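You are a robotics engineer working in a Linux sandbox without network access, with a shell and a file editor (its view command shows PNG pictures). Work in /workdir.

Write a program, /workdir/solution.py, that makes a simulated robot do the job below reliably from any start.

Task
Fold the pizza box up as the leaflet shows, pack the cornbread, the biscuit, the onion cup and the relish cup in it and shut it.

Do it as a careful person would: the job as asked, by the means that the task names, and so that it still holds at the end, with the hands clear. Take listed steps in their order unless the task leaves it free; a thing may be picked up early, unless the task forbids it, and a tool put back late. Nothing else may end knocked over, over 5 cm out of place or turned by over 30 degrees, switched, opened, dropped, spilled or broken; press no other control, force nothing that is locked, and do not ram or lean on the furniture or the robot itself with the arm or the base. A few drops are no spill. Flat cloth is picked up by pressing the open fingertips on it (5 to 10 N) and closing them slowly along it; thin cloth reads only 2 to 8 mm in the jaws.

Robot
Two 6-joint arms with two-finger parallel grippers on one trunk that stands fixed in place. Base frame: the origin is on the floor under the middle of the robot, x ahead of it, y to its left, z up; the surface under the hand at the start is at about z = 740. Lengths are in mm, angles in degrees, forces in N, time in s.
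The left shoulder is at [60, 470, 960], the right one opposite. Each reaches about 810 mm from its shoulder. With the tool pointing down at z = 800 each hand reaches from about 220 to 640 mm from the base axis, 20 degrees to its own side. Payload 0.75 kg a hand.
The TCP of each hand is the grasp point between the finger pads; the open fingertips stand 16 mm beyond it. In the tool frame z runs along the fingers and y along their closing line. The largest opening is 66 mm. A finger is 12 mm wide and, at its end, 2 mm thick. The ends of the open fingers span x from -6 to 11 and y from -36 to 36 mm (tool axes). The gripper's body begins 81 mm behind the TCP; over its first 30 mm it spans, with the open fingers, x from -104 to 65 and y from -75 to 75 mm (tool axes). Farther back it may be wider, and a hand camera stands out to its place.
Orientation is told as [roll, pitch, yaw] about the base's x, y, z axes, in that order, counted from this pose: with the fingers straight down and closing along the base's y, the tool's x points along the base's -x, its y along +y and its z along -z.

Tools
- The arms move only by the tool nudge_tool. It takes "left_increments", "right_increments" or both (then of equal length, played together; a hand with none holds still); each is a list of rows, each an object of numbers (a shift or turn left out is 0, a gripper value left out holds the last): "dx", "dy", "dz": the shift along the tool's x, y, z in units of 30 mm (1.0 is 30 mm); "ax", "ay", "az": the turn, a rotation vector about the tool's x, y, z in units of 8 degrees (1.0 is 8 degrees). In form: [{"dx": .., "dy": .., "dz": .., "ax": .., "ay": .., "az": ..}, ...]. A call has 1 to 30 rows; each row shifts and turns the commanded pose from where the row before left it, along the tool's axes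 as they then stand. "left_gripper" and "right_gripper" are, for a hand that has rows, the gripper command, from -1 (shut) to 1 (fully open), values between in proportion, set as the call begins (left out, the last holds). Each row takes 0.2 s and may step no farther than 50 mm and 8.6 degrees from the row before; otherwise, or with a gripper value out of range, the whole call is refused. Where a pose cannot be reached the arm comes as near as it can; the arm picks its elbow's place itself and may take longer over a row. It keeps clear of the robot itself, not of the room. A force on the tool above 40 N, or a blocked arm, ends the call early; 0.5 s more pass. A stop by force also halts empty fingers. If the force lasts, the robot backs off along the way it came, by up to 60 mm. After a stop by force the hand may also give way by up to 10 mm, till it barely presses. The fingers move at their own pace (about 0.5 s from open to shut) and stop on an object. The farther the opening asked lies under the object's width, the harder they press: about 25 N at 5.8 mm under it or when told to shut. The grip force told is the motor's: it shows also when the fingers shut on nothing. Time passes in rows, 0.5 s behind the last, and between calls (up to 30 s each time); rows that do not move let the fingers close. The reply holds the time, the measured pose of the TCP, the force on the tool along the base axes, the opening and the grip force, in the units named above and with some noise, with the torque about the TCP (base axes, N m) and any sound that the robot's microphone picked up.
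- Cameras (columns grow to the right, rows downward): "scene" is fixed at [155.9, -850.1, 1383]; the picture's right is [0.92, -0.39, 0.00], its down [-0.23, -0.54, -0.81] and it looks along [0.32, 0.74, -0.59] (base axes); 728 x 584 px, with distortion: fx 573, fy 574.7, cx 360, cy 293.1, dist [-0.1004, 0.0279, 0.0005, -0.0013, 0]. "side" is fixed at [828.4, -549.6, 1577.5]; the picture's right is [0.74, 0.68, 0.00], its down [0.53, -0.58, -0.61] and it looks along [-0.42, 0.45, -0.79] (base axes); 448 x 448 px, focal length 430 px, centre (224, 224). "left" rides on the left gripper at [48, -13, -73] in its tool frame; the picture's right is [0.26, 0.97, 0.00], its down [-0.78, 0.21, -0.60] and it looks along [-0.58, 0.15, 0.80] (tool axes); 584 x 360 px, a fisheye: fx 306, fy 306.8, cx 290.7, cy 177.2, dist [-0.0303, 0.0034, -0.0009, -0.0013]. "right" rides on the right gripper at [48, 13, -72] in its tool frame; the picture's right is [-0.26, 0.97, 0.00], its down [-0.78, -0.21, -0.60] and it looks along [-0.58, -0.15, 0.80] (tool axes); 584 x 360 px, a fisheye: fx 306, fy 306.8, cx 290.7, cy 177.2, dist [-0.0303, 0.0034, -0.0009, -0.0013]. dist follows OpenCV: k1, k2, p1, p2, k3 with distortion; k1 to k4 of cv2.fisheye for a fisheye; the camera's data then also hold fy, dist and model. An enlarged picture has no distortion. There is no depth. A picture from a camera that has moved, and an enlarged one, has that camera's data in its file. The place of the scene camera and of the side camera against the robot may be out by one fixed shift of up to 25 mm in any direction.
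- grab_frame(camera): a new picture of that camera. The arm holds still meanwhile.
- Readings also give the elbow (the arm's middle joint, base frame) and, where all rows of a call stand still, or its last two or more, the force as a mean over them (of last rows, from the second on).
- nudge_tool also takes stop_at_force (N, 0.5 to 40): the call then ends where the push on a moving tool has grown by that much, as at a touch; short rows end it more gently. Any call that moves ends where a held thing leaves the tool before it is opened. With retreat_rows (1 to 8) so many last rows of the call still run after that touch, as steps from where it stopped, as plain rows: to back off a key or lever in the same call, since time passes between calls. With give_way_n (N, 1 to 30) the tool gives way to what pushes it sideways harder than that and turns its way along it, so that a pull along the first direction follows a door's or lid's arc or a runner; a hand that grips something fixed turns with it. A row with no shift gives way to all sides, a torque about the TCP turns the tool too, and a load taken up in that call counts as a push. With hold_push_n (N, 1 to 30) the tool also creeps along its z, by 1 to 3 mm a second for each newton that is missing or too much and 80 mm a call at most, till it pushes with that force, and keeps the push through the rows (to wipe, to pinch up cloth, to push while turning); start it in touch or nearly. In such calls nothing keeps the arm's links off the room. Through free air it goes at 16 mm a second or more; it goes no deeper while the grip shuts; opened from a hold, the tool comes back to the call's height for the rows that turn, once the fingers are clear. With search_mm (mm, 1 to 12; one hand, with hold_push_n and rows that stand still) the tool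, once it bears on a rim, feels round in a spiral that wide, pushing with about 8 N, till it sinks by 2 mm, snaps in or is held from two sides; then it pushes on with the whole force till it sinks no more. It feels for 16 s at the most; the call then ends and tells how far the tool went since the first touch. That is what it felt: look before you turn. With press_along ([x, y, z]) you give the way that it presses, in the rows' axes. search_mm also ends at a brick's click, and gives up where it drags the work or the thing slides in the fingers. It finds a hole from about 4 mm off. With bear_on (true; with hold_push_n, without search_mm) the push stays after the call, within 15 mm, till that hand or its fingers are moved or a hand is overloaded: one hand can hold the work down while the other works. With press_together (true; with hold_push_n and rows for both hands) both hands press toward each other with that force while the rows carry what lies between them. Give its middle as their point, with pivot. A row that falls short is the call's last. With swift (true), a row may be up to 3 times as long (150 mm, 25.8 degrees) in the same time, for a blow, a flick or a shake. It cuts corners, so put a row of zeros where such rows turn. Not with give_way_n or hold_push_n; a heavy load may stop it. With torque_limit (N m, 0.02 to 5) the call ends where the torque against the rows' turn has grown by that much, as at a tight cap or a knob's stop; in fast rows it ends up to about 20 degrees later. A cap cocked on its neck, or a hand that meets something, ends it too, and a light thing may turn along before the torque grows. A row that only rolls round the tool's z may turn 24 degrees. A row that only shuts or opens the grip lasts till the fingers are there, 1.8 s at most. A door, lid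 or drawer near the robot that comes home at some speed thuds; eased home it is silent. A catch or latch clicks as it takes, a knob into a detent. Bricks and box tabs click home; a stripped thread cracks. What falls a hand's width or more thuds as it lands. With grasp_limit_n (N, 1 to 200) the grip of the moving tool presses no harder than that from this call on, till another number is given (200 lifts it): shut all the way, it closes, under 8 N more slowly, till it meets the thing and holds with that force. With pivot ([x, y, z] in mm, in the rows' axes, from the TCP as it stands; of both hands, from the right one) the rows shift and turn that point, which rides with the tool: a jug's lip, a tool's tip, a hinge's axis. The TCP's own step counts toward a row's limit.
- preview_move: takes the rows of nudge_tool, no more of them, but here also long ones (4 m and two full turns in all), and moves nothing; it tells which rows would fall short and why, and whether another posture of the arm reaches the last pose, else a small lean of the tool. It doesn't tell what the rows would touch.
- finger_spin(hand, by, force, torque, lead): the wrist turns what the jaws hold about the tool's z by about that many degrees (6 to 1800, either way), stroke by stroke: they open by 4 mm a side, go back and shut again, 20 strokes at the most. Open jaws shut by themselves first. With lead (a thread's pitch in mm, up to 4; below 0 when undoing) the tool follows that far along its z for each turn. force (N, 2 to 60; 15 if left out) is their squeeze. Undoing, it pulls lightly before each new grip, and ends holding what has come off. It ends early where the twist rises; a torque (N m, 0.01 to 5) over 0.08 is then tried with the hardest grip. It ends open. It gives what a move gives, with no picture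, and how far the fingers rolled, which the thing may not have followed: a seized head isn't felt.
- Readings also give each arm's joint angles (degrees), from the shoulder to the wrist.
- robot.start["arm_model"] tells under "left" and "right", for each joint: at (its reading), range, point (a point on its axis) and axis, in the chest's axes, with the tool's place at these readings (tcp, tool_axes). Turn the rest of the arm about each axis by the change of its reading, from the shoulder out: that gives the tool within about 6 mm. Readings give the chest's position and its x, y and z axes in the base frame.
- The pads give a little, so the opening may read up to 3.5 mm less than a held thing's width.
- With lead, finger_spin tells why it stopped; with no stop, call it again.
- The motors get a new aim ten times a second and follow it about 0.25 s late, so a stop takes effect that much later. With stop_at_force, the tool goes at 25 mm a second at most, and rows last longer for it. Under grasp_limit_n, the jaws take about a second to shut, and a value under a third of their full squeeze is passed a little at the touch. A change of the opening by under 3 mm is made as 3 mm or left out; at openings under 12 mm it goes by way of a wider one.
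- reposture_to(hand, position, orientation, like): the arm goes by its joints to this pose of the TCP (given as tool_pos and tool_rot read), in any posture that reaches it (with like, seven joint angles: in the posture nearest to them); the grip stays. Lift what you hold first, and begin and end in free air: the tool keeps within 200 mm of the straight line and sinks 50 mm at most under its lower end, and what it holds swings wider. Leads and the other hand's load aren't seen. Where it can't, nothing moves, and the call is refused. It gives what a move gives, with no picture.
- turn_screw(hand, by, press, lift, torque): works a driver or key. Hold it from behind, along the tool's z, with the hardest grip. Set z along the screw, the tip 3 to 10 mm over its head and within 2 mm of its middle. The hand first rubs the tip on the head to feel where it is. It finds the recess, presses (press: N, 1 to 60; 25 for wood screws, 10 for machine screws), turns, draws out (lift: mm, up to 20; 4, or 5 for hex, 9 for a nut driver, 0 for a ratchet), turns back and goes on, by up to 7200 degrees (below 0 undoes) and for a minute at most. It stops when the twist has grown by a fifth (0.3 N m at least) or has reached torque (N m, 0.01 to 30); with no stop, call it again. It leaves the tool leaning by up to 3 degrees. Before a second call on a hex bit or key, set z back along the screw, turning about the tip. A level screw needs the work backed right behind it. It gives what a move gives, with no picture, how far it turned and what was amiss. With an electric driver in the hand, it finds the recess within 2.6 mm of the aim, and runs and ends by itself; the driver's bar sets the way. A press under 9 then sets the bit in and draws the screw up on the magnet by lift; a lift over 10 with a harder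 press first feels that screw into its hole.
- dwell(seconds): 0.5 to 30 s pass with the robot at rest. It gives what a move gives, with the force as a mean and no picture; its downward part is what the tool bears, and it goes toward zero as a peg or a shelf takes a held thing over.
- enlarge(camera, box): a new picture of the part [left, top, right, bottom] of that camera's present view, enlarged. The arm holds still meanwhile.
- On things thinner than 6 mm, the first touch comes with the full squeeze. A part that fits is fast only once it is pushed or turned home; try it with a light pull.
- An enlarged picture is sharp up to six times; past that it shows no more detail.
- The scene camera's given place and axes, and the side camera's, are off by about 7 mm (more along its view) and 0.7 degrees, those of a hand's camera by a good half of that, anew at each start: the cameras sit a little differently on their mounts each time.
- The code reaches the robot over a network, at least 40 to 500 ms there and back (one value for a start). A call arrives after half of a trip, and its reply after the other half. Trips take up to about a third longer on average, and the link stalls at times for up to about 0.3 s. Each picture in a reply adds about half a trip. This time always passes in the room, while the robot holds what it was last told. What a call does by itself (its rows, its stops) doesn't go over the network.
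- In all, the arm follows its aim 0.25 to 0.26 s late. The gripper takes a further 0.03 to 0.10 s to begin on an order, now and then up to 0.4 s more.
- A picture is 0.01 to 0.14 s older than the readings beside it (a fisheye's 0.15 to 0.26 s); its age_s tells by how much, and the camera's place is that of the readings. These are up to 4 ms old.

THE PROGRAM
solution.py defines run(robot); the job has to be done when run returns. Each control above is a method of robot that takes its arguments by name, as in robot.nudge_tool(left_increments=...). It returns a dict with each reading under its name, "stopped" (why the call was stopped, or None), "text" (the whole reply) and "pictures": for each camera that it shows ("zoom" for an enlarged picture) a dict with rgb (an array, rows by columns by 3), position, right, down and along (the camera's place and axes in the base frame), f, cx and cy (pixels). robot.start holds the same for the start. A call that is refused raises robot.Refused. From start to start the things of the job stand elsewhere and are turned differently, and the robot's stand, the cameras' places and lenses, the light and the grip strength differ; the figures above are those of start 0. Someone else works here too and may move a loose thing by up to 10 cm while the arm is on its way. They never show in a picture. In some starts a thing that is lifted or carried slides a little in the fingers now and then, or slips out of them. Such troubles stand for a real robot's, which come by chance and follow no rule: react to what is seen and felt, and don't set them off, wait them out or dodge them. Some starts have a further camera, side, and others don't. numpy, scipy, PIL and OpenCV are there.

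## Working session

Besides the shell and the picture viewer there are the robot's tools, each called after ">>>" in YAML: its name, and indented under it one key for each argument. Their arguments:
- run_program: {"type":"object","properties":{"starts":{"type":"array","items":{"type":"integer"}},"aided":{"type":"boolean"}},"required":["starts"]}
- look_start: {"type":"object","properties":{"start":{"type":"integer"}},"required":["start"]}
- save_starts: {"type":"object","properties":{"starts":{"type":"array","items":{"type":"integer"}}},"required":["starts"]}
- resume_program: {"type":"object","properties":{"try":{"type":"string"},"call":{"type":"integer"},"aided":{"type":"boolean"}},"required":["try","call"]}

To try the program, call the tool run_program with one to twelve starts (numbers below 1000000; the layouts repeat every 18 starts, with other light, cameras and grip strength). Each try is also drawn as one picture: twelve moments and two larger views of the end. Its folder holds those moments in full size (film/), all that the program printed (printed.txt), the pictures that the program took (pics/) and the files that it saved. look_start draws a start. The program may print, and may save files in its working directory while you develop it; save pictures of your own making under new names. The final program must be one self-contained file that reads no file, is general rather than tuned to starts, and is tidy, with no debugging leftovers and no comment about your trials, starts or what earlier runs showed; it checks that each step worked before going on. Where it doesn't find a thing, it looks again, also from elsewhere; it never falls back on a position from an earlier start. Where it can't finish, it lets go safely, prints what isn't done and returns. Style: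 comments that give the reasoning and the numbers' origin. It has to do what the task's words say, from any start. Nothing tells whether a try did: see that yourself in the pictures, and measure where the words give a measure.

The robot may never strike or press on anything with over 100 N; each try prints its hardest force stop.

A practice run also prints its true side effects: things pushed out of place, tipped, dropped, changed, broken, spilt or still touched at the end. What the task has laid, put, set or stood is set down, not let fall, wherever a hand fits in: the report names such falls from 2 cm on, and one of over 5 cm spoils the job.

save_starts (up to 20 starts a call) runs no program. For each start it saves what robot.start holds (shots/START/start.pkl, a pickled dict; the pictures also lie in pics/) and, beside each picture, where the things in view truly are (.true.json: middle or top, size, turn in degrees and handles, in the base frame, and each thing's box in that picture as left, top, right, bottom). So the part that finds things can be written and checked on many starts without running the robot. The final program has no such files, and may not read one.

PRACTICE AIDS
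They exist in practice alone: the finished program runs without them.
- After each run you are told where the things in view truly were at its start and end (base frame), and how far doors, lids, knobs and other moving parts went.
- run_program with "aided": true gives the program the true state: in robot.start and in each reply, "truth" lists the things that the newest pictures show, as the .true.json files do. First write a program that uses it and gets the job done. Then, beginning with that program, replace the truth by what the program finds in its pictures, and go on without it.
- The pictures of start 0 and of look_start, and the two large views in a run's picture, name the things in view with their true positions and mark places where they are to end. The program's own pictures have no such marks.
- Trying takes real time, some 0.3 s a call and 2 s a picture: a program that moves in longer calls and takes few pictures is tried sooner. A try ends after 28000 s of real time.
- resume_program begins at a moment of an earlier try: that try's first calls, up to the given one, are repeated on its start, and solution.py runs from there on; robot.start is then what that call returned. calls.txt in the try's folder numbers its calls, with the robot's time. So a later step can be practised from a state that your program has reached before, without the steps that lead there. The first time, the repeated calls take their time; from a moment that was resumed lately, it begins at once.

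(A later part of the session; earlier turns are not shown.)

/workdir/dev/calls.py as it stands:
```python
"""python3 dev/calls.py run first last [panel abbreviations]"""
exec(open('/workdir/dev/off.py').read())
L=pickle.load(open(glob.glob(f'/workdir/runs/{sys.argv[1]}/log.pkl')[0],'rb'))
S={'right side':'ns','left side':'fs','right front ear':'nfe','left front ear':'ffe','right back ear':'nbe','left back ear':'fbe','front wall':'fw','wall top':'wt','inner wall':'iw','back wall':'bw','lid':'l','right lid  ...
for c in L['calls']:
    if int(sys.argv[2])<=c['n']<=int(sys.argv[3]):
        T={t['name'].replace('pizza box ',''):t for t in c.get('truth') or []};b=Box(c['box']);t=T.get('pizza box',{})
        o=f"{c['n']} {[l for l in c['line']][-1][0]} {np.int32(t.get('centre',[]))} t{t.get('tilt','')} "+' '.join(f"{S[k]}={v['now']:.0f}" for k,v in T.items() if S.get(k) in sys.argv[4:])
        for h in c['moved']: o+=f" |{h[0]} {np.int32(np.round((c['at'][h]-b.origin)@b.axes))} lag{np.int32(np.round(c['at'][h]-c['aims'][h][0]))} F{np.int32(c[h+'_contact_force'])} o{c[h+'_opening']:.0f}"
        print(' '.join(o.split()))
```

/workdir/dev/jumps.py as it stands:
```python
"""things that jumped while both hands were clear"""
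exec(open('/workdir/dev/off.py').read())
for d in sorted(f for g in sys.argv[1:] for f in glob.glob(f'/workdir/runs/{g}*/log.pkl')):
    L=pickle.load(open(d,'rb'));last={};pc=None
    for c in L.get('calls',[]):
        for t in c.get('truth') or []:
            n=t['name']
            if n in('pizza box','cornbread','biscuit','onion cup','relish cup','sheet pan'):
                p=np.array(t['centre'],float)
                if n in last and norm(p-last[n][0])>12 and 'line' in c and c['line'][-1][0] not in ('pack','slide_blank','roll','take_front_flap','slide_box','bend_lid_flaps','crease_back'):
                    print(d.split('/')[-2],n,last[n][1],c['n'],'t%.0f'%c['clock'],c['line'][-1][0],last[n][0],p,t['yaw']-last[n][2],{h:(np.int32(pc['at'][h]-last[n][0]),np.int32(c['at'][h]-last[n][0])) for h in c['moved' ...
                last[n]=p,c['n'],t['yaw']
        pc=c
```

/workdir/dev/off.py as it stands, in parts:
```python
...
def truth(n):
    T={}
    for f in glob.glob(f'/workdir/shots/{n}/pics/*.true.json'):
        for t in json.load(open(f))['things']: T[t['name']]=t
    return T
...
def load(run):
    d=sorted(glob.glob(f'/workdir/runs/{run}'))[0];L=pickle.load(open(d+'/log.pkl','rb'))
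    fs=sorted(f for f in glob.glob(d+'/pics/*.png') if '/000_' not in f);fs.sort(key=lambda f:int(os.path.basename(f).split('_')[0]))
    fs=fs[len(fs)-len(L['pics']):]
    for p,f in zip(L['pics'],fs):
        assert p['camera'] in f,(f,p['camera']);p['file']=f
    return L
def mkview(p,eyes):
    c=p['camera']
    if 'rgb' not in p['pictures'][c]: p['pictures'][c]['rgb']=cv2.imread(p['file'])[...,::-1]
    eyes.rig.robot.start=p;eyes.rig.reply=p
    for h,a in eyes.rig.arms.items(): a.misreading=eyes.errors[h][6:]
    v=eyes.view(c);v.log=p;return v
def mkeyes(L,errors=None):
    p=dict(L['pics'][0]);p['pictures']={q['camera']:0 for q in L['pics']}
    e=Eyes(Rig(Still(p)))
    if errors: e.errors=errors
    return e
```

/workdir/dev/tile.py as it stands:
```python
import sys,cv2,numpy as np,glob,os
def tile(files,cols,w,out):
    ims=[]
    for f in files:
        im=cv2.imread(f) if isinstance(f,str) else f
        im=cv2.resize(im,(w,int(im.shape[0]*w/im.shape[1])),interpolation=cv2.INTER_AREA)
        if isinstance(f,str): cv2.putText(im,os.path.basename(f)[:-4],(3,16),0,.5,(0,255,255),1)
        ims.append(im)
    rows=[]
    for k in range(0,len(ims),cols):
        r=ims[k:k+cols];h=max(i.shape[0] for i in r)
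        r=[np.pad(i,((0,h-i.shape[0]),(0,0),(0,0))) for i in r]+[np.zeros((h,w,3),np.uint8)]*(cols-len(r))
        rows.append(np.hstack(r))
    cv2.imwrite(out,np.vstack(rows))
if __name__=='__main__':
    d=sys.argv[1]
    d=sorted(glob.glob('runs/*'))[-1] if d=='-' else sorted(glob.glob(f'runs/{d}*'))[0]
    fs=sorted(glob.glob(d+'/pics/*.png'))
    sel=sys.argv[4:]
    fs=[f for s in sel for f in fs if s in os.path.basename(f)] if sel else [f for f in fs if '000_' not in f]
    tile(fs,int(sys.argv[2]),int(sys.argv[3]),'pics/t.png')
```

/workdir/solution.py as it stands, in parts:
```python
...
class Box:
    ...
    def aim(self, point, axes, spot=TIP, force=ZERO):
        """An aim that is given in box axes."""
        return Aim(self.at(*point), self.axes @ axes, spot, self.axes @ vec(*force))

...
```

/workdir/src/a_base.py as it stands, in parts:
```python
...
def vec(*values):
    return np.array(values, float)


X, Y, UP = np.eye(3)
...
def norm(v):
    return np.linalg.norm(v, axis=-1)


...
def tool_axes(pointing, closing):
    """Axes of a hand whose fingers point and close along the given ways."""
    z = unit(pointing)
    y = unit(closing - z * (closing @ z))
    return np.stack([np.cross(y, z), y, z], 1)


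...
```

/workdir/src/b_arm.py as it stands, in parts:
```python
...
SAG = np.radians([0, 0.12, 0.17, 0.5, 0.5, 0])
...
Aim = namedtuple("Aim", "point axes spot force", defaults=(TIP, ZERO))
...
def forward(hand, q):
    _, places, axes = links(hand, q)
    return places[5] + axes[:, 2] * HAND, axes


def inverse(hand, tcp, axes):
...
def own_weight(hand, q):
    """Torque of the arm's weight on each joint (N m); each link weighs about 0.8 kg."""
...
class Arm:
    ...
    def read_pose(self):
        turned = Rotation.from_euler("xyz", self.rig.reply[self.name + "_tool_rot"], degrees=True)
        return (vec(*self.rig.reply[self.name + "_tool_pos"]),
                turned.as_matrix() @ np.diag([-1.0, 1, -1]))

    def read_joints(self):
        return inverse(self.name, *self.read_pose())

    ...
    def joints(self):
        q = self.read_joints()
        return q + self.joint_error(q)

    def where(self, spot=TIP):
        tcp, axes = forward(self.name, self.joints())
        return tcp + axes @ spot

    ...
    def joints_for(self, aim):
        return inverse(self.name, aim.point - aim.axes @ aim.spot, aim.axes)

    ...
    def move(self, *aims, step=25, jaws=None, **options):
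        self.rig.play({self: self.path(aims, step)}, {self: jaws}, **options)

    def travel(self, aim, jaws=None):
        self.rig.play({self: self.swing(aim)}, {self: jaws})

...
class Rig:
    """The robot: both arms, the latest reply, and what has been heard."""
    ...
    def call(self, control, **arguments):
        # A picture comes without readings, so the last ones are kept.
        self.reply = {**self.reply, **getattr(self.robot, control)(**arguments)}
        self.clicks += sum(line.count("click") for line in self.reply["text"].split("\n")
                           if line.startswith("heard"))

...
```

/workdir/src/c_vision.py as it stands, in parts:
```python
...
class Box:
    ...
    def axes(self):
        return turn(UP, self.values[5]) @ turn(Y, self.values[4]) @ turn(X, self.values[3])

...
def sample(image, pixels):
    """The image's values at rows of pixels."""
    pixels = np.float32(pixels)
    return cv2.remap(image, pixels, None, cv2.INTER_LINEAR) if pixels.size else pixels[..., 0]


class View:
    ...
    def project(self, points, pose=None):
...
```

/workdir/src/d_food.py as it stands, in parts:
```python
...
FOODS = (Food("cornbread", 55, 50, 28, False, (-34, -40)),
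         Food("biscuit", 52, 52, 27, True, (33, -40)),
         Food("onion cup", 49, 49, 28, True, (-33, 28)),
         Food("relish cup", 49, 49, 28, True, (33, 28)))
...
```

```bash
cd /workdir && rm runs/057_start0/log.pkl; python3 dev/jumps.py 057 058 06 | sed 's/array//g;s/, dtype=int32//g' | tr -s ' '
```

```text
058_start1 pizza box 362 363 t719 stand_back [ 382. -113. 753.] [ 381. -111. 831.] 360.0 {'left': (([-29, 88, 20]), ([-30, 88, 101]))}
058_start1 pizza box 363 364 t723 stand_back [ 381. -111. 831.] [ 380. -109. 753.] 0.0 {'left': (([-29, 86, 23]), ([-11, 232, 159]))}
058_start11 pizza box 380 381 t789 stand_back [ 379. -111. 754.] [ 378. -109. 834.] 0.0 {'left': (([-23, 88, 23]), ([-23, 89, 106]))}
058_start11 pizza box 381 382 t794 stand_back [ 378. -109. 834.] [ 376. -108. 753.] 358.0 {'left': (([-22, 87, 26]), ([ -9, 235, 158]))}
058_start12 pizza box 377 378 t741 stand_back [ 385. -117. 753.] [ 381. -117. 831.] 359.0 {'left': (([-24, 92, 20]), ([-27, 92, 101]))}
058_start12 pizza box 378 379 t745 stand_back [ 381. -117. 831.] [ 380. -115. 753.] 0.0 {'left': (([-23, 92, 23]), ([-11, 236, 158]))}
058_start15 pizza box 375 376 t887 stand_back [ 383. -111. 753.] [ 382. -108. 833.] 0.0 {'left': (([-24, 91, 21]), ([-25, 92, 105]))}
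058_start15 pizza box 376 377 t892 stand_back [ 382. -108. 833.] [ 382. -108. 753.] -1.0 {'left': (([-24, 89, 25]), ([-12, 233, 158]))}
058_start4 pizza box 88 89 t157 stand_back [ 400. -207. 753.] [ 356. -218. 753.] -6.0 {'left': (([ -4, 185, 5]), ([-16, 175, 105]))}
058_start4 pizza box 451 452 t945 stand_back [ 390. -125. 753.] [ 388. -125. 831.] 0.0 {'left': (([-19, 98, 20]), ([-20, 99, 102]))}
058_start4 pizza box 452 453 t949 stand_back [ 388. -125. 831.] [ 388. -125. 753.] 0.0 {'left': (([-18, 99, 24]), ([-18, 244, 157]))}
058_start7 pizza box 378 379 t755 stand_back [ 384. -120. 753.] [ 380. -118. 829.] 0.0 {'left': (([-27, 98, 19]), ([-29, 99, 99]))}
058_start7 pizza box 379 380 t760 stand_back [ 380. -118. 829.] [ 380. -118. 753.] 0.0 {'left': (([-25, 97, 23]), ([ -9, 241, 157]))}
060_start16 onion cup 125 126 t170 reach_for [485. 271. 775.] [456. 325. 770.] 14.0 {'left': (([ 3, 0, 83]), ([ 1, 0, 39]))}
060_start16 onion cup 126 127 t171 food_views [456. 325. 770.] [442. 346. 770.] 0.0 {}
060_start6 relish cup 148 149 t191 reach_for [572. 153. 770.] [524. 185. 770.] 0.0 {'left': (([ 0, 0, 81]), ([ 1, 0, 38]))}
060_start6 relish cup 149 150 t192 food_views [524. 185. 770.] [495. 204. 770.] 1.0 {}
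061_start1 pizza box 374 375 t756 stand_back [ 382. -112. 753.] [ 381. -110. 832.] -1.0 {'left': (([-26, 88, 20]), ([-27, 88, 102]))}
061_start1 pizza box 375 376 t760 stand_back [ 381. -110. 832.] [ 381. -111. 753.] 0.0 {'left': (([-26, 86, 23]), ([ -9, 230, 158]))}
061_start12 pizza box 377 378 t756 stand_back [ 379. -124. 753.] [ 376. -122. 834.] 0.0 {'left': (([-19, 92, 35]), ([-20, 95, 117]))}
061_start12 pizza box 378 379 t760 stand_back [ 376. -122. 834.] [ 375. -121. 753.] 0.0 {'left': (([-17, 93, 36]), ([ -6, 242, 166]))}
061_start12 pizza box 660 661 t1209 push_lid [376. -62. 753.] [392. -55. 753.] -357.0 {'right': (([ 38, -32, 183]), ([ 56, -14, 177]))}
061_start12 cornbread 660 661 t1209 push_lid [ 339. -100. 769.] [355. -95. 769.] 4.0 {'right': (([ 75, 5, 167]), ([ 93, 23, 161]))}
061_start12 biscuit 660 661 t1209 push_lid [407. -98. 768.] [425. -89. 768.] 4.0 {'right': (([ 7, 3, 168]), ([ 25, 21, 162]))}
061_start12 onion cup 660 661 t1209 push_lid [341. -30. 769.] [353. -25. 769.] 4.0 {'right': (([ 73, -64, 167]), ([ 91, -46, 161]))}
061_start12 relish cup 660 661 t1209 push_lid [406. -34. 769.] [419. -25. 769.] 4.0 {'right': (([ 8, -60, 167]), ([ 26, -42, 161]))}
061_start15 pizza box 372 373 t896 stand_back [ 381. -117. 753.] [ 379. -117. 835.] -1.0 {'left': (([-26, 91, 20]), ([-27, 91, 105]))}
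061_start15 pizza box 373 374 t901 stand_back [ 379. -117. 835.] [ 378. -116. 753.] 0.0 {'left': (([-25, 91, 23]), ([-11, 237, 155]))}
061_start4 pizza box 87 88 t157 stand_back [ 401. -207. 753.] [ 356. -218. 754.] -6.0 {'right': (([ -12, -116, 110]), ([ -31, -239, 240]))}
061_start4 pizza box 449 450 t963 stand_back [ 393. -125. 753.] [ 390. -126. 830.] 0.0 {'left': (([-17, 98, 22]), ([-20, 98, 102]))}
061_start4 pizza box 450 451 t967 stand_back [ 390. -126. 830.] [ 389. -124. 753.] 0.0 {'left': (([-17, 99, 25]), ([-19, 245, 160]))}
061_start5 pizza box 472 473 t973 push_lid [384. -62. 754.] [399. -54. 764.] -356.0 {'right': (([ 41, -95, 184]), ([ 75, -66, 187]))}
061_start5 pizza box 474 475 t983 push_lid [400. -53. 761.] [391. -58. 753.] 355.0 {'right': (([ 59, -69, 177]), ([ 23, -101, 177]))}
061_start7 pizza box 376 377 t766 stand_back [ 385. -123. 753.] [ 380. -122. 833.] -1.0 {'left': (([-26, 98, 18]), ([-29, 99, 102]))}
061_start7 pizza box 377 378 t771 stand_back [ 380. -122. 833.] [ 379. -120. 753.] 0.0 {'left': (([-24, 98, 22]), ([ -9, 242, 154]))}
061_start7 onion cup 570 571 t1089 reach_for [486. 183. 774.] [487. 235. 770.] -6.0 {'left': (([ 0, 4, 79]), ([-1, 4, 37]))}
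```

```bash
cd /workdir
python3 - <<'E'
exec(open('/workdir/dev/off.py').read())
L=pickle.load(open('runs/061_start12/log.pkl','rb'))
for c in L['calls']:
    if c['n']==307: print(c['text'][:900]); print([k for k in c])
for h in ('left','right'):
  for c in L['calls']:
    if c['moved']==[h] and c['line'][-1][0]=='stand_back' and c['at'][h][2]>980 and 230<c['n']<560:
        R=Rotation.from_euler("xyz", c[h+"_tool_rot"], degrees=True).as_matrix()@np.diag([-1.,1,-1]);q=inverse(h,vec(*c[h+'_tool_pos']),R)
        m=L['looks'][0]['errors'][h][6:];q=q+np.radians(m[:6]+m[6:]*own_weight(h,q));a=Aim(*c['aims'][h]);qa=inverse(h,a.point-a.axes@a.spot,a.axes)
        print(h,c['n'],c['at'][h]-a.point,np.degrees(q-qa))
E
python3 dev/calls.py 061_start12 305 310 fw wt iw; tail -3 runs/061_start12/calls.txt | cut -c1-300
```

```text
clock: 579.9
left_tool_pos: [332.9, -29.1, 783.1]
left_tool_rot: [1.1, -27.0, 1.8]
left_contact_force: [-1.9, 4.5, 0.5]
left_torque: [-0.25, 0.08, -0.14]
left_opening: 22.7
left_grasp_force: 0.4
left_joint angles: [70.1, 51.5, 0.0, 66.1, -30.7, 58.6, 87.6]
left_elbow: [152.0, 213.9, 1099.8]
right_tool_pos: [393.8, -170.0, 771.6]
right_tool_rot: [-2.2, -26.1, 95.5]
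right_contact_force: [-2.7, -2.2, 3.3]
right_torque: [-0.02, 0.02, 0.01]
right_opening: 43.9
right_grasp_force: 0.0
right_joint angles: [32.3, 31.6, 0.0, 109.5, 44.3, 32.4, -99.3]
right_elbow: [235.9, -359.1, 1183.9]
left joints allow a turn about the tool's z of: [260.0, -80.0]
chest position: [-0.0, 0.2, 959.9]
chest axes: [[1.0, 0.0, 0.0001], [0.0, 1.0, 0.0], [-0.0001, 0.0, 1.0]]
stopped in row 4 (left hand): the held thing left the tool; the commanded pose is now the measured one
['stopped', 'text', 'clock', 'left_tool_pos', 'left_tool_rot', 'left_contact_force', 'left_torque', 'left_opening', 'left_grasp_force', 'left_joint angles', 'left_elbow', 'right_tool_pos', 'right_tool_rot', 'right_contact_force', 'right_torque', 'right_opening', 'right_grasp_force', 'right_joint angles', 'right_elbow', 'chest position', 'chest axes', 'arm_model', "right joints allow a turn about the tool's z of", "left joints allow a turn about the tool's z of", 'left_mean force', 'right_mean force', 'taken', 'stopped in row 4 (left hand)', 'n', 'aims', 'at', 'moved', 'line', 'truth', 'box']
left 244 [ 1.7 -3.5 -1.8] [-0.2  1.  -1.4  0.4  0.3 -0.5]
left 285 [-0.8 -1.7 -2.8] [-0.2  0.4 -0.1 -0.   0.  -0.4]
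left 332 [ 0.1 -1.6  5.6] [ 0.1 -0.4 -0.4 -0.5  0.1 -0.1]
left 379 [-0.7 -1.3  7.9] [ 0.2 -0.8 -0.2 -0.7 -0.   0.1]
left 410 [-0.2 -0.4  9. ] [ 0.3 -0.8 -0.5 -0.8  0.4  0.3]
left 441 [ 0.2 -0.1  6.9] [ 0.3 -0.8 -0.  -0.7 -0.1  0.5]
left 454 [-0.3  0.1  7.3] [ 0.4 -0.8 -0.2 -0.8  0.2  0.4]
left 495 [0.7 1.7 9.1] [ 0.6 -1.2  0.  -0.8  0.   0.5]
left 537 [ 0.5  0.5 -1. ] [ 0.   0.1 -0.   0.2  0.   0.2]
right 242 [-1.6  1.  -0.3] [ 0.2 -0.2  0.3 -0.   0.   0.1]
right 261 [-0.2  0.6 -1.7] [-0.   0.1  0.2  0.2 -0.3  0.2]
right 284 [ 0.8  0.5 -0.7] [-0.1  0.2 -0.1  0.2 -0.1 -0.2]
right 330 [0.7 0.9 6.5] [-0.1 -1.1 -0.   0.4 -0.4 -0.5]
right 377 [ 0.8 -0.4  0.5] [-0.5 -0.1  0.1  0.7 -0.2 -1.2]
right 408 [0.6 1.5 2.3] [-0.3 -0.5  0.2  0.9 -0.3 -0.6]
right 439 [2.5 3.1 5.8] [ 0.2 -0.5 -0.5  0.7  0.1  0.1]
right 452 [2.3 0.9 4.4] [-0.3 -0.3 -0.4  0.7 -0.  -0.3]
right 493 [ 2.  -0.8  4.5] [-0.6 -0.4 -0.4  0.6  0.  -0.7]
right 535 [0.1 0.2 4.6] [-0.2 -0.8 -0.1  0.4 -0.  -0.6]
305 roll_inner_wall [ 385 -123 753] t0 fw=88 iw=69 wt=87 |l [-51 69 16] lag[ -3 6 -11] F[ 0 -5 10] o47
306 roll_inner_wall [ 385 -123 753] t0 iw=70 fw=88 wt=88 |l [-49 70 15] lag[-1 2 -4] F[ 2 -7 6] o36
307 roll_inner_wall [ 385 -123 753] t0 iw=83 fw=89 wt=81 |l [-49 76 15] lag[-1 -1 1] F[-1 4 0] o23
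308 roll_inner_wall [ 385 -123 753] t0 iw=81 fw=89 wt=83 |l [-49 75 15] lag[-1 -1 1] F[ 5 -12 -5] o22 |r [ 12 -42 5] lag[-3 0 -2] F[ 4 5 16] o43
309 roll_inner_wall [ 384 -124 753] t0 iw=108 fw=90 wt=72 |l [-49 87 17] lag[-1 -1 4] F[ 2 -9 0] o8
310 wait_until [ 384 -124 753] t0 iw=108 fw=90 wt=72
680 1245.9 s grab_frame
681 1246.0 s grab_frame
682 1246.1 s grab_frame
```

```bash
cd /workdir && cat src/a_base.py src/b_arm.py > solution.py && cat >> solution.py <<'E'
np.set_printoptions(precision=1,suppress=True)
def run(robot):
    rig=Rig(robot);r=rig.arms['right'];l=rig.arms['left'];AC=tool_axes(-UP,-X)
    A=Aim(vec(370,-400,990),AC);B=Aim(vec(420,-250,860),AC)
    def ref(tag):
        r.travel(B);r.travel(A);print(tag,r.where()-A.point,np.degrees(r.joints()-r.joints_for(A)),'L',l.where()-l.aim.point)
    def guess():
        q=r.read_joints();r.sent=forward('right',q-SAG*own_weight('right',q))
    def resync():
        rig.call('reposture_to',hand='right',position=r.sent[0].tolist(),orientation=Rotation.from_matrix(r.sent[1]@np.diag([-1.,1,-1])).as_euler('xyz',degrees=True).tolist(),like=rig.reply['right_joint angles'])
        print(' resync',r.where()-A.point,r.read_pose()[0]-r.sent[0],rig.reply['clock'],rig.reply['text'].split('\n')[-1][:150])
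    ref('0');ref('0')
    resync();ref('1');resync();ref('1')
    try: r.move(Aim(vec(760,-400,990),AC))
    except StepFailed as e: print(e)
    guess();ref('oor');resync();ref('2')
    r.travel(B)
    try: r.move(Aim(vec(420,-250,700),AC),stop_at_force=20)
    except StepFailed as e: print(e)
    guess();ref('stop');resync();ref('3')
    r.travel(B)
    try: r.move(Aim(vec(420,-250,765),AC));r.move(Aim(vec(420,-250,690),AC),step=3)
    except StepFailed as e: print(e)
    guess();ref('40N');resync();ref('4')
E
```

```text
(no output)
```

>>> run_program:
  starts: [0]
  aided: true

```text
start 0: the program ran to its end; ended at 68 s after 31 calls; force stops 1, the hardest at 45 N; side effects: none; picture: runs/062_start0/film.png
truly, at the start (base frame, mm): pizza box middle [452.0, -150.0, 753.0], turned -179.0 degrees; cornbread middle [334.0, 158.0, 770.0], turned -68.0 degrees; pizza box inside top [452.0, -151.0, 755.0], turned -179.0 degrees; biscuit middle [406.0, 170.0, 769.0], turned 103.0 degrees; onion cup middle [490.0, 164.0, 766.0], turned 91.0 degrees; relish cup middle [569.0, 165.0, 766.0], turned 91.0 degrees; sheet pan middle [435.0, 220.0, 757.0], turned 126.0 degrees; pizza box right side middle [334.0, -151.0, 753.0], turned to 0.0 degrees (shut 90.0, open 0.0); pizza box right front ear middle [333.0, -29.0, 753.0], turned to -0.0 degrees (shut 90.0, open 0.0); black packing board middle [453.0, -171.0, 746.0], turned -89.0 degrees; pizza box front wall middle [451.0, -26.0, 753.0], turned to -0.0 degrees (shut 90.0, open 0.0); pizza box right back ear middle [336.0, -274.0, 753.0], turned to 0.0 degrees (shut 90.0, open 0.0); pizza box inner wall middle [450.0, 33.0, 753.0], turned to 0.0 degrees (shut 90.0, open 0.0);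 pizza box wall top middle [451.0, 3.0, 753.0], turned to -0.0 degrees (shut 90.0, open 0.0); pizza box back wall middle [454.0, -273.0, 753.0], turned to -0.0 degrees (shut 90.0, open 0.0); pizza box left side middle [570.0, -148.0, 753.0], turned to 0.0 degrees (shut 90.0, open 0.0)
truly, at the end (base frame, mm): pizza box middle [453.0, -149.0, 753.0], turned -179.0 degrees; cornbread middle [334.0, 158.0, 770.0], turned -68.0 degrees; pizza box inside top [453.0, -151.0, 755.0], turned -179.0 degrees; biscuit middle [406.0, 170.0, 769.0], turned 103.0 degrees; onion cup middle [490.0, 164.0, 766.0], turned 91.0 degrees; relish cup middle [569.0, 165.0, 766.0], turned 91.0 degrees; pizza box right lid wing middle [347.0, -395.0, 754.0], turned to 0.0 degrees (shut 90.0, open 0.0); pizza box lid middle [455.0, -391.0, 754.0], turned to -0.0 degrees (shut 90.0, open 0.0); sheet pan middle [435.0, 220.0, 757.0], turned 126.0 degrees; pizza box right back ear middle [336.0, -273.0, 754.0], turned to 0.0 degrees (shut 90.0, open 0.0); pizza box lid flap middle [457.0, -504.0, 753.0], turned to 0.0 degrees (shut 90.0, open 0.0); pizza box back wall middle [454.0, -273.0, 753.0], turned to 0.0 degrees (shut 90.0, open 0.0); pizza box left lid wing middle [563.0, -393.0, 754.0], turned to -0.0 degrees (shut 90.0, open 0.0); pizza box inner wall middle [451.0, 33.0, 753.0], turned to 0.0 degrees (shut 90.0, open 0.0); pizza box wall top middle [451.0, 4.0, 753.0], turned to 0.0 degrees (shut 90.0, open 0.0); pizza box left back ear middle [572.0, -271.0, 753.0], turned to 0.0 degrees (shut 90.0, open 0.0)
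truly, parts that move: pizza box right side turns from 90 (shut) to 0 (open) degrees: 0 at the start, 0 to 0 on the way, 0 at the end; pizza box right front ear turns from 90 (shut) to 0 (open) degrees: -0 at the start, -0 to -0 on the way, -0 at the end; pizza box front wall turns from 90 (shut) to 0 (open) degrees: -0 at the start, -0 to -0 on the way, -0 at the end; pizza box right back ear turns from 90 (shut) to 0 (open) degrees: 0 at the start, 0 to 0 on the way, 0 at the end; pizza box inner wall turns from 90 (shut) to 0 (open) degrees: 0 at the start, 0 to 0 on the way, 0 at the end; pizza box wall top turns from 90 (shut) to 0 (open) degrees: -0 at the start, -0 to -0 on the way, 0 at the end; pizza box back wall turns from 90 (shut) to 0 (open) degrees: -0 at the start, -0 to -0 on the way, 0 at the end; pizza box left side turns from 90 (shut) to 0 (open) degrees: 0 at the start, 0 to 0 on the way, -0 at the end
0 [-1.5 -1.  -0.5] [-0.3 -0.3  0.4  0.2 -0.2 -0.2] L [-0.4 -0.2  0. ]
0 [-0.6 -0.7  1.1] [-0.1 -0.1 -0.1  0.   0.3 -0. ] L [-0.4 -0.1 -0.1]
 resync [-1.5 -1.   0.5] [-0.2  0.5 -5.7] 11.8 chest axes: [[1.0, 0.0, 0.0], [0.0, 1.0, 0.0], [0.0, 0.0, 1.0]]
1 [ 0.7 -0.8 -2.1] [-0.1  0.   0.4 -0.  -0.6 -0.3] L [-0.4 -0.  -0.1]
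 resync [-1.9 -1.3 -2.3] [-0.6  0.2 -8.5] 16.9 chest axes: [[1.0, 0.0, 0.0], [0.0, 1.0, 0.0], [0.0, 0.0, 1.0]]
1 [ 0.8  0.5 -1.7] [-0.1  0.1  0.3  0.2 -0.6 -0.2] L [-0.4  0.  -0.1]
oor [ 2.4 -1.1 -3.4] [-0.1  0.5  0.1 -0.2 -0.7 -0.2] L [-0.3  0.1 -0.2]
 resync [-1.2 -2.1 -1.7] [ 0.1 -0.5 -7.9] 32.5 chest axes: [[1.0, 0.0, 0.0], [0.0, 1.0, 0.0], [0.0, 0.0, 1.0]]
2 [-3.4 -0.8  1.3] [-0.  -0.8  0.6  0.1  0.1 -0.3] L [-0.3  0.2 -0.2]
stopped in row 6 (right hand): the force on the tool changed by as much as was asked; the commanded pose now lies on the row's line, as far along as the tool got
stop [-2.4 -0.   1.3] [-0.1 -0.6  0.4  0.3  0.  -0.2] L [0. 0. 0.]
 resync [-2.7 -0.5  1.2] [-1.3  0.1 -5. ] 49.0 chest axes: [[1.0, 0.0, 0.0], [0.0, 1.0, 0.0], [0.0, 0.0, 1.0]]
3 [ 0.8 -0.8 -0.8] [-0.4  0.3 -0.2  0.4  0.1 -0.6] L [0. 0. 0.]
stopped in row 11 (right hand): the force on the tool passed its limit at 45 N (the readings are from after the stop); the commanded pose is now the measured one
40N [-1.7  2.8  2.2] [ 0.7 -0.3 -0.1 -0.2  0.4  0.8] L [0. 0. 0.]
 resync [-1.3 -1.2  1.7] [-0.2  0.9 -4.5] 64.1 stops so far: 1, the hardest at 45 N
4 [-1.8 -1.7 -0.8] [-0.1 -0.5  0.7 -0.2 -0.3 -0. ] L [ 0.   0.  -0.1]
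```

```bash
cd /workdir && python3 - <<'E'
exec(open('/workdir/dev/off.py').read())
ims=[]
for r in ('061_start15','060_start16','060_start9'):
    L=load(r);n0=L['states']['pack the cornbread'][0]
    P=[p for p in L['pics'] if p['n']>n0 and p['camera']=='left']
    ims+=[P[k]['file'] for k in ((0,1,2,3,4,5) if r[2]=='1' else (1,8,10))]
tile(ims,3,500,'pics/t.png')
E
```

```text
(no output)
```

View /workdir/pics/t.png

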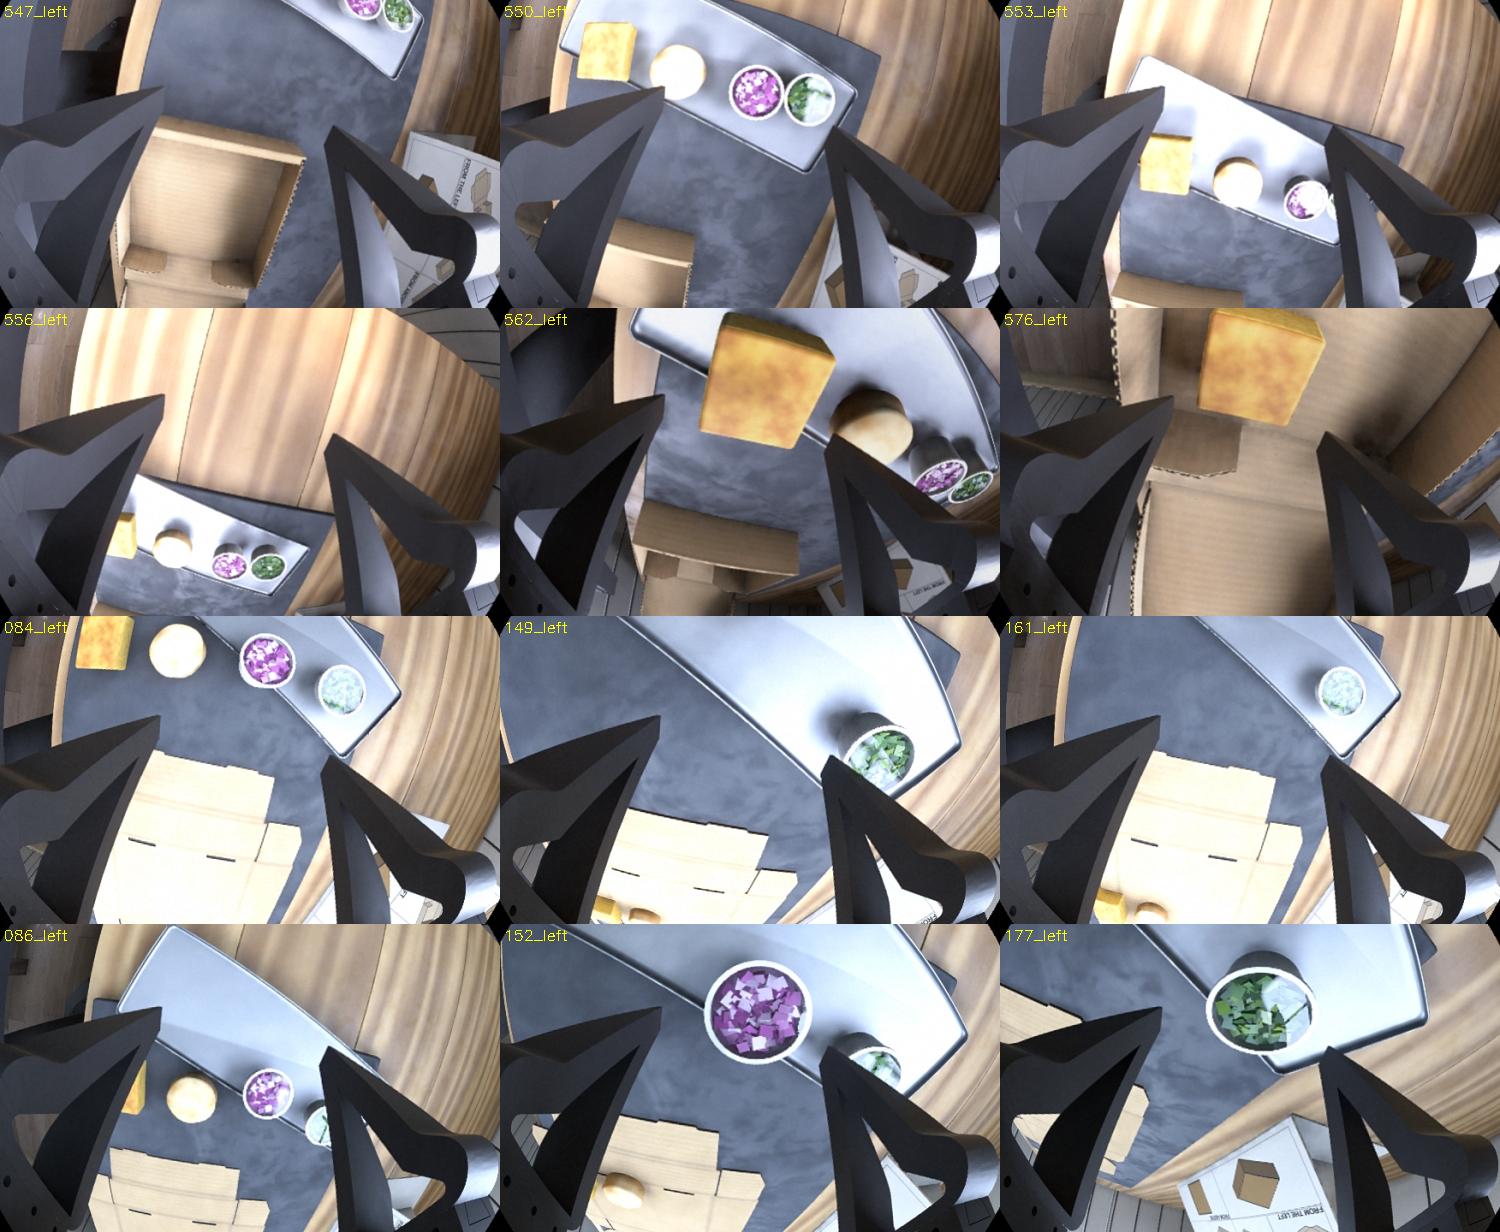

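```bash
cd /workdir && cat > dev/fooddata.py <<'E'
"""exec after off.py: foodsets(run) yields (kind, views, truth places, call, caller)"""
def foodsets(run):
    L=load(run);st=pickle.loads(L['states']['end'][1]);E=mkeyes(L,st['errors'])
    s1=[v for k,v in L['states'].items()][1]
    g=[l for l in open(glob.glob(f'/workdir/runs/{run}')[0]+'/printed.txt') if l.startswith('gauge')][-1]
    off=vec(*map(float,g.split('[')[1].split(']')[0].split()))
    acc=[];byn={p['n']:p for p in L['pics']}
    for c in L['calls']:
        names=[l[0] for l in c['line']]
        if names[-1]!='food_views': continue
        ps=[];n=c['n']+1
        while n in byn: ps.append(byn[n]);n+=1
        acc+=ps
        if len(ps)==1: continue
        T={t['name']:t for p in acc for t in p.get('truth') or []}
        P={f:(vec(*T[f.name]['centre'][:2],T[f.name]['centre'][2]+f.height/2,0 if f.is_round else T[f.name]['yaw']%180-90)+np.r_[off,0],T[f.name]['tilt']) for f in FOODS if f.name in T}
        kind='survey' if 'survey' in names else 'hover' if 'reach_for' in names else 'placed'
        yield kind,[mkview(p,E) for p in acc],P,c
        acc=[]
E
python3 - <<'E'
exec(open('/workdir/dev/off.py').read());exec(open('/workdir/dev/fooddata.py').read())
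print({n:{tuple(truth(k)[n]['size']) for k in range(18) if truth(k)[n]['tilt']<1} for n in ('cornbread','biscuit','onion cup','relish cup')})
ims={f:[] for f in FOODS};C={f:[] for f in FOODS}
g=(np.indices((160,160)).transpose(1,2,0)[...,::-1]-79.5)*[.5,-.5];G=np.dstack([g,0*g[...,0]])
for d in sorted(glob.glob('runs/06[01]*')):
    for kind,V,P,c in foodsets(d[5:]):
        for f,(p,t) in P.items():
            if kind=='survey':
                row=[]
                for v in V:
                    px=v.project((G+p[:3])[50:110:4,50:110:4])
                    if sample(v.clear,px).min()<.99: continue
                    r,gg,b=np.log(sample(np.float32(v.picture['rgb']),px).mean((0,1))+10);row.append((r-b,(r+b)/2-gg))
                if row: C[f].append(np.r_[np.mean(row,0),len(row)])
            if kind=='hover' and norm((c['at']['left']-p[:3])[:2])<20:
                ims[f].append(sample(np.ascontiguousarray(V[0].picture['rgb'][...,::-1]),V[0].project(G+p[:3])))
np.set_printoptions(precision=2)
for f in FOODS: print(f.name,np.percentile(C[f],[0,10,50,90,100],axis=0).T)
tile([i for f in FOODS for i in ims[f][:14:2][:7]],7,200,'pics/t.png')
E
```

```text
{'cornbread': {(55.0, 50.0, 28.0)}, 'biscuit': {(52.0, 52.0, 27.0)}, 'onion cup': {(49.0, 49.0, 28.0)}, 'relish cup': {(49.0, 49.0, 28.0)}}
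cornbread [[ 0.25  0.4   0.6   0.67  0.7 ]
 [-0.17 -0.17 -0.14 -0.11 -0.1 ]
 [ 1.    2.    2.    3.    4.  ]]
biscuit [[ 0.    0.02  0.07  0.18  0.23]
 [-0.05 -0.04 -0.03 -0.    0.  ]
 [ 2.    2.    3.    5.    5.  ]]
onion cup [[-0.23 -0.11 -0.05 -0.01  0.02]
 [ 0.06  0.14  0.2   0.25  0.26]
 [ 1.    2.    3.    5.    6.  ]]
relish cup [[-0.21 -0.12 -0.05  0.04  0.07]
 [-0.22 -0.21 -0.17 -0.11 -0.08]
 [ 2.    2.    3.    4.    4.  ]]
```

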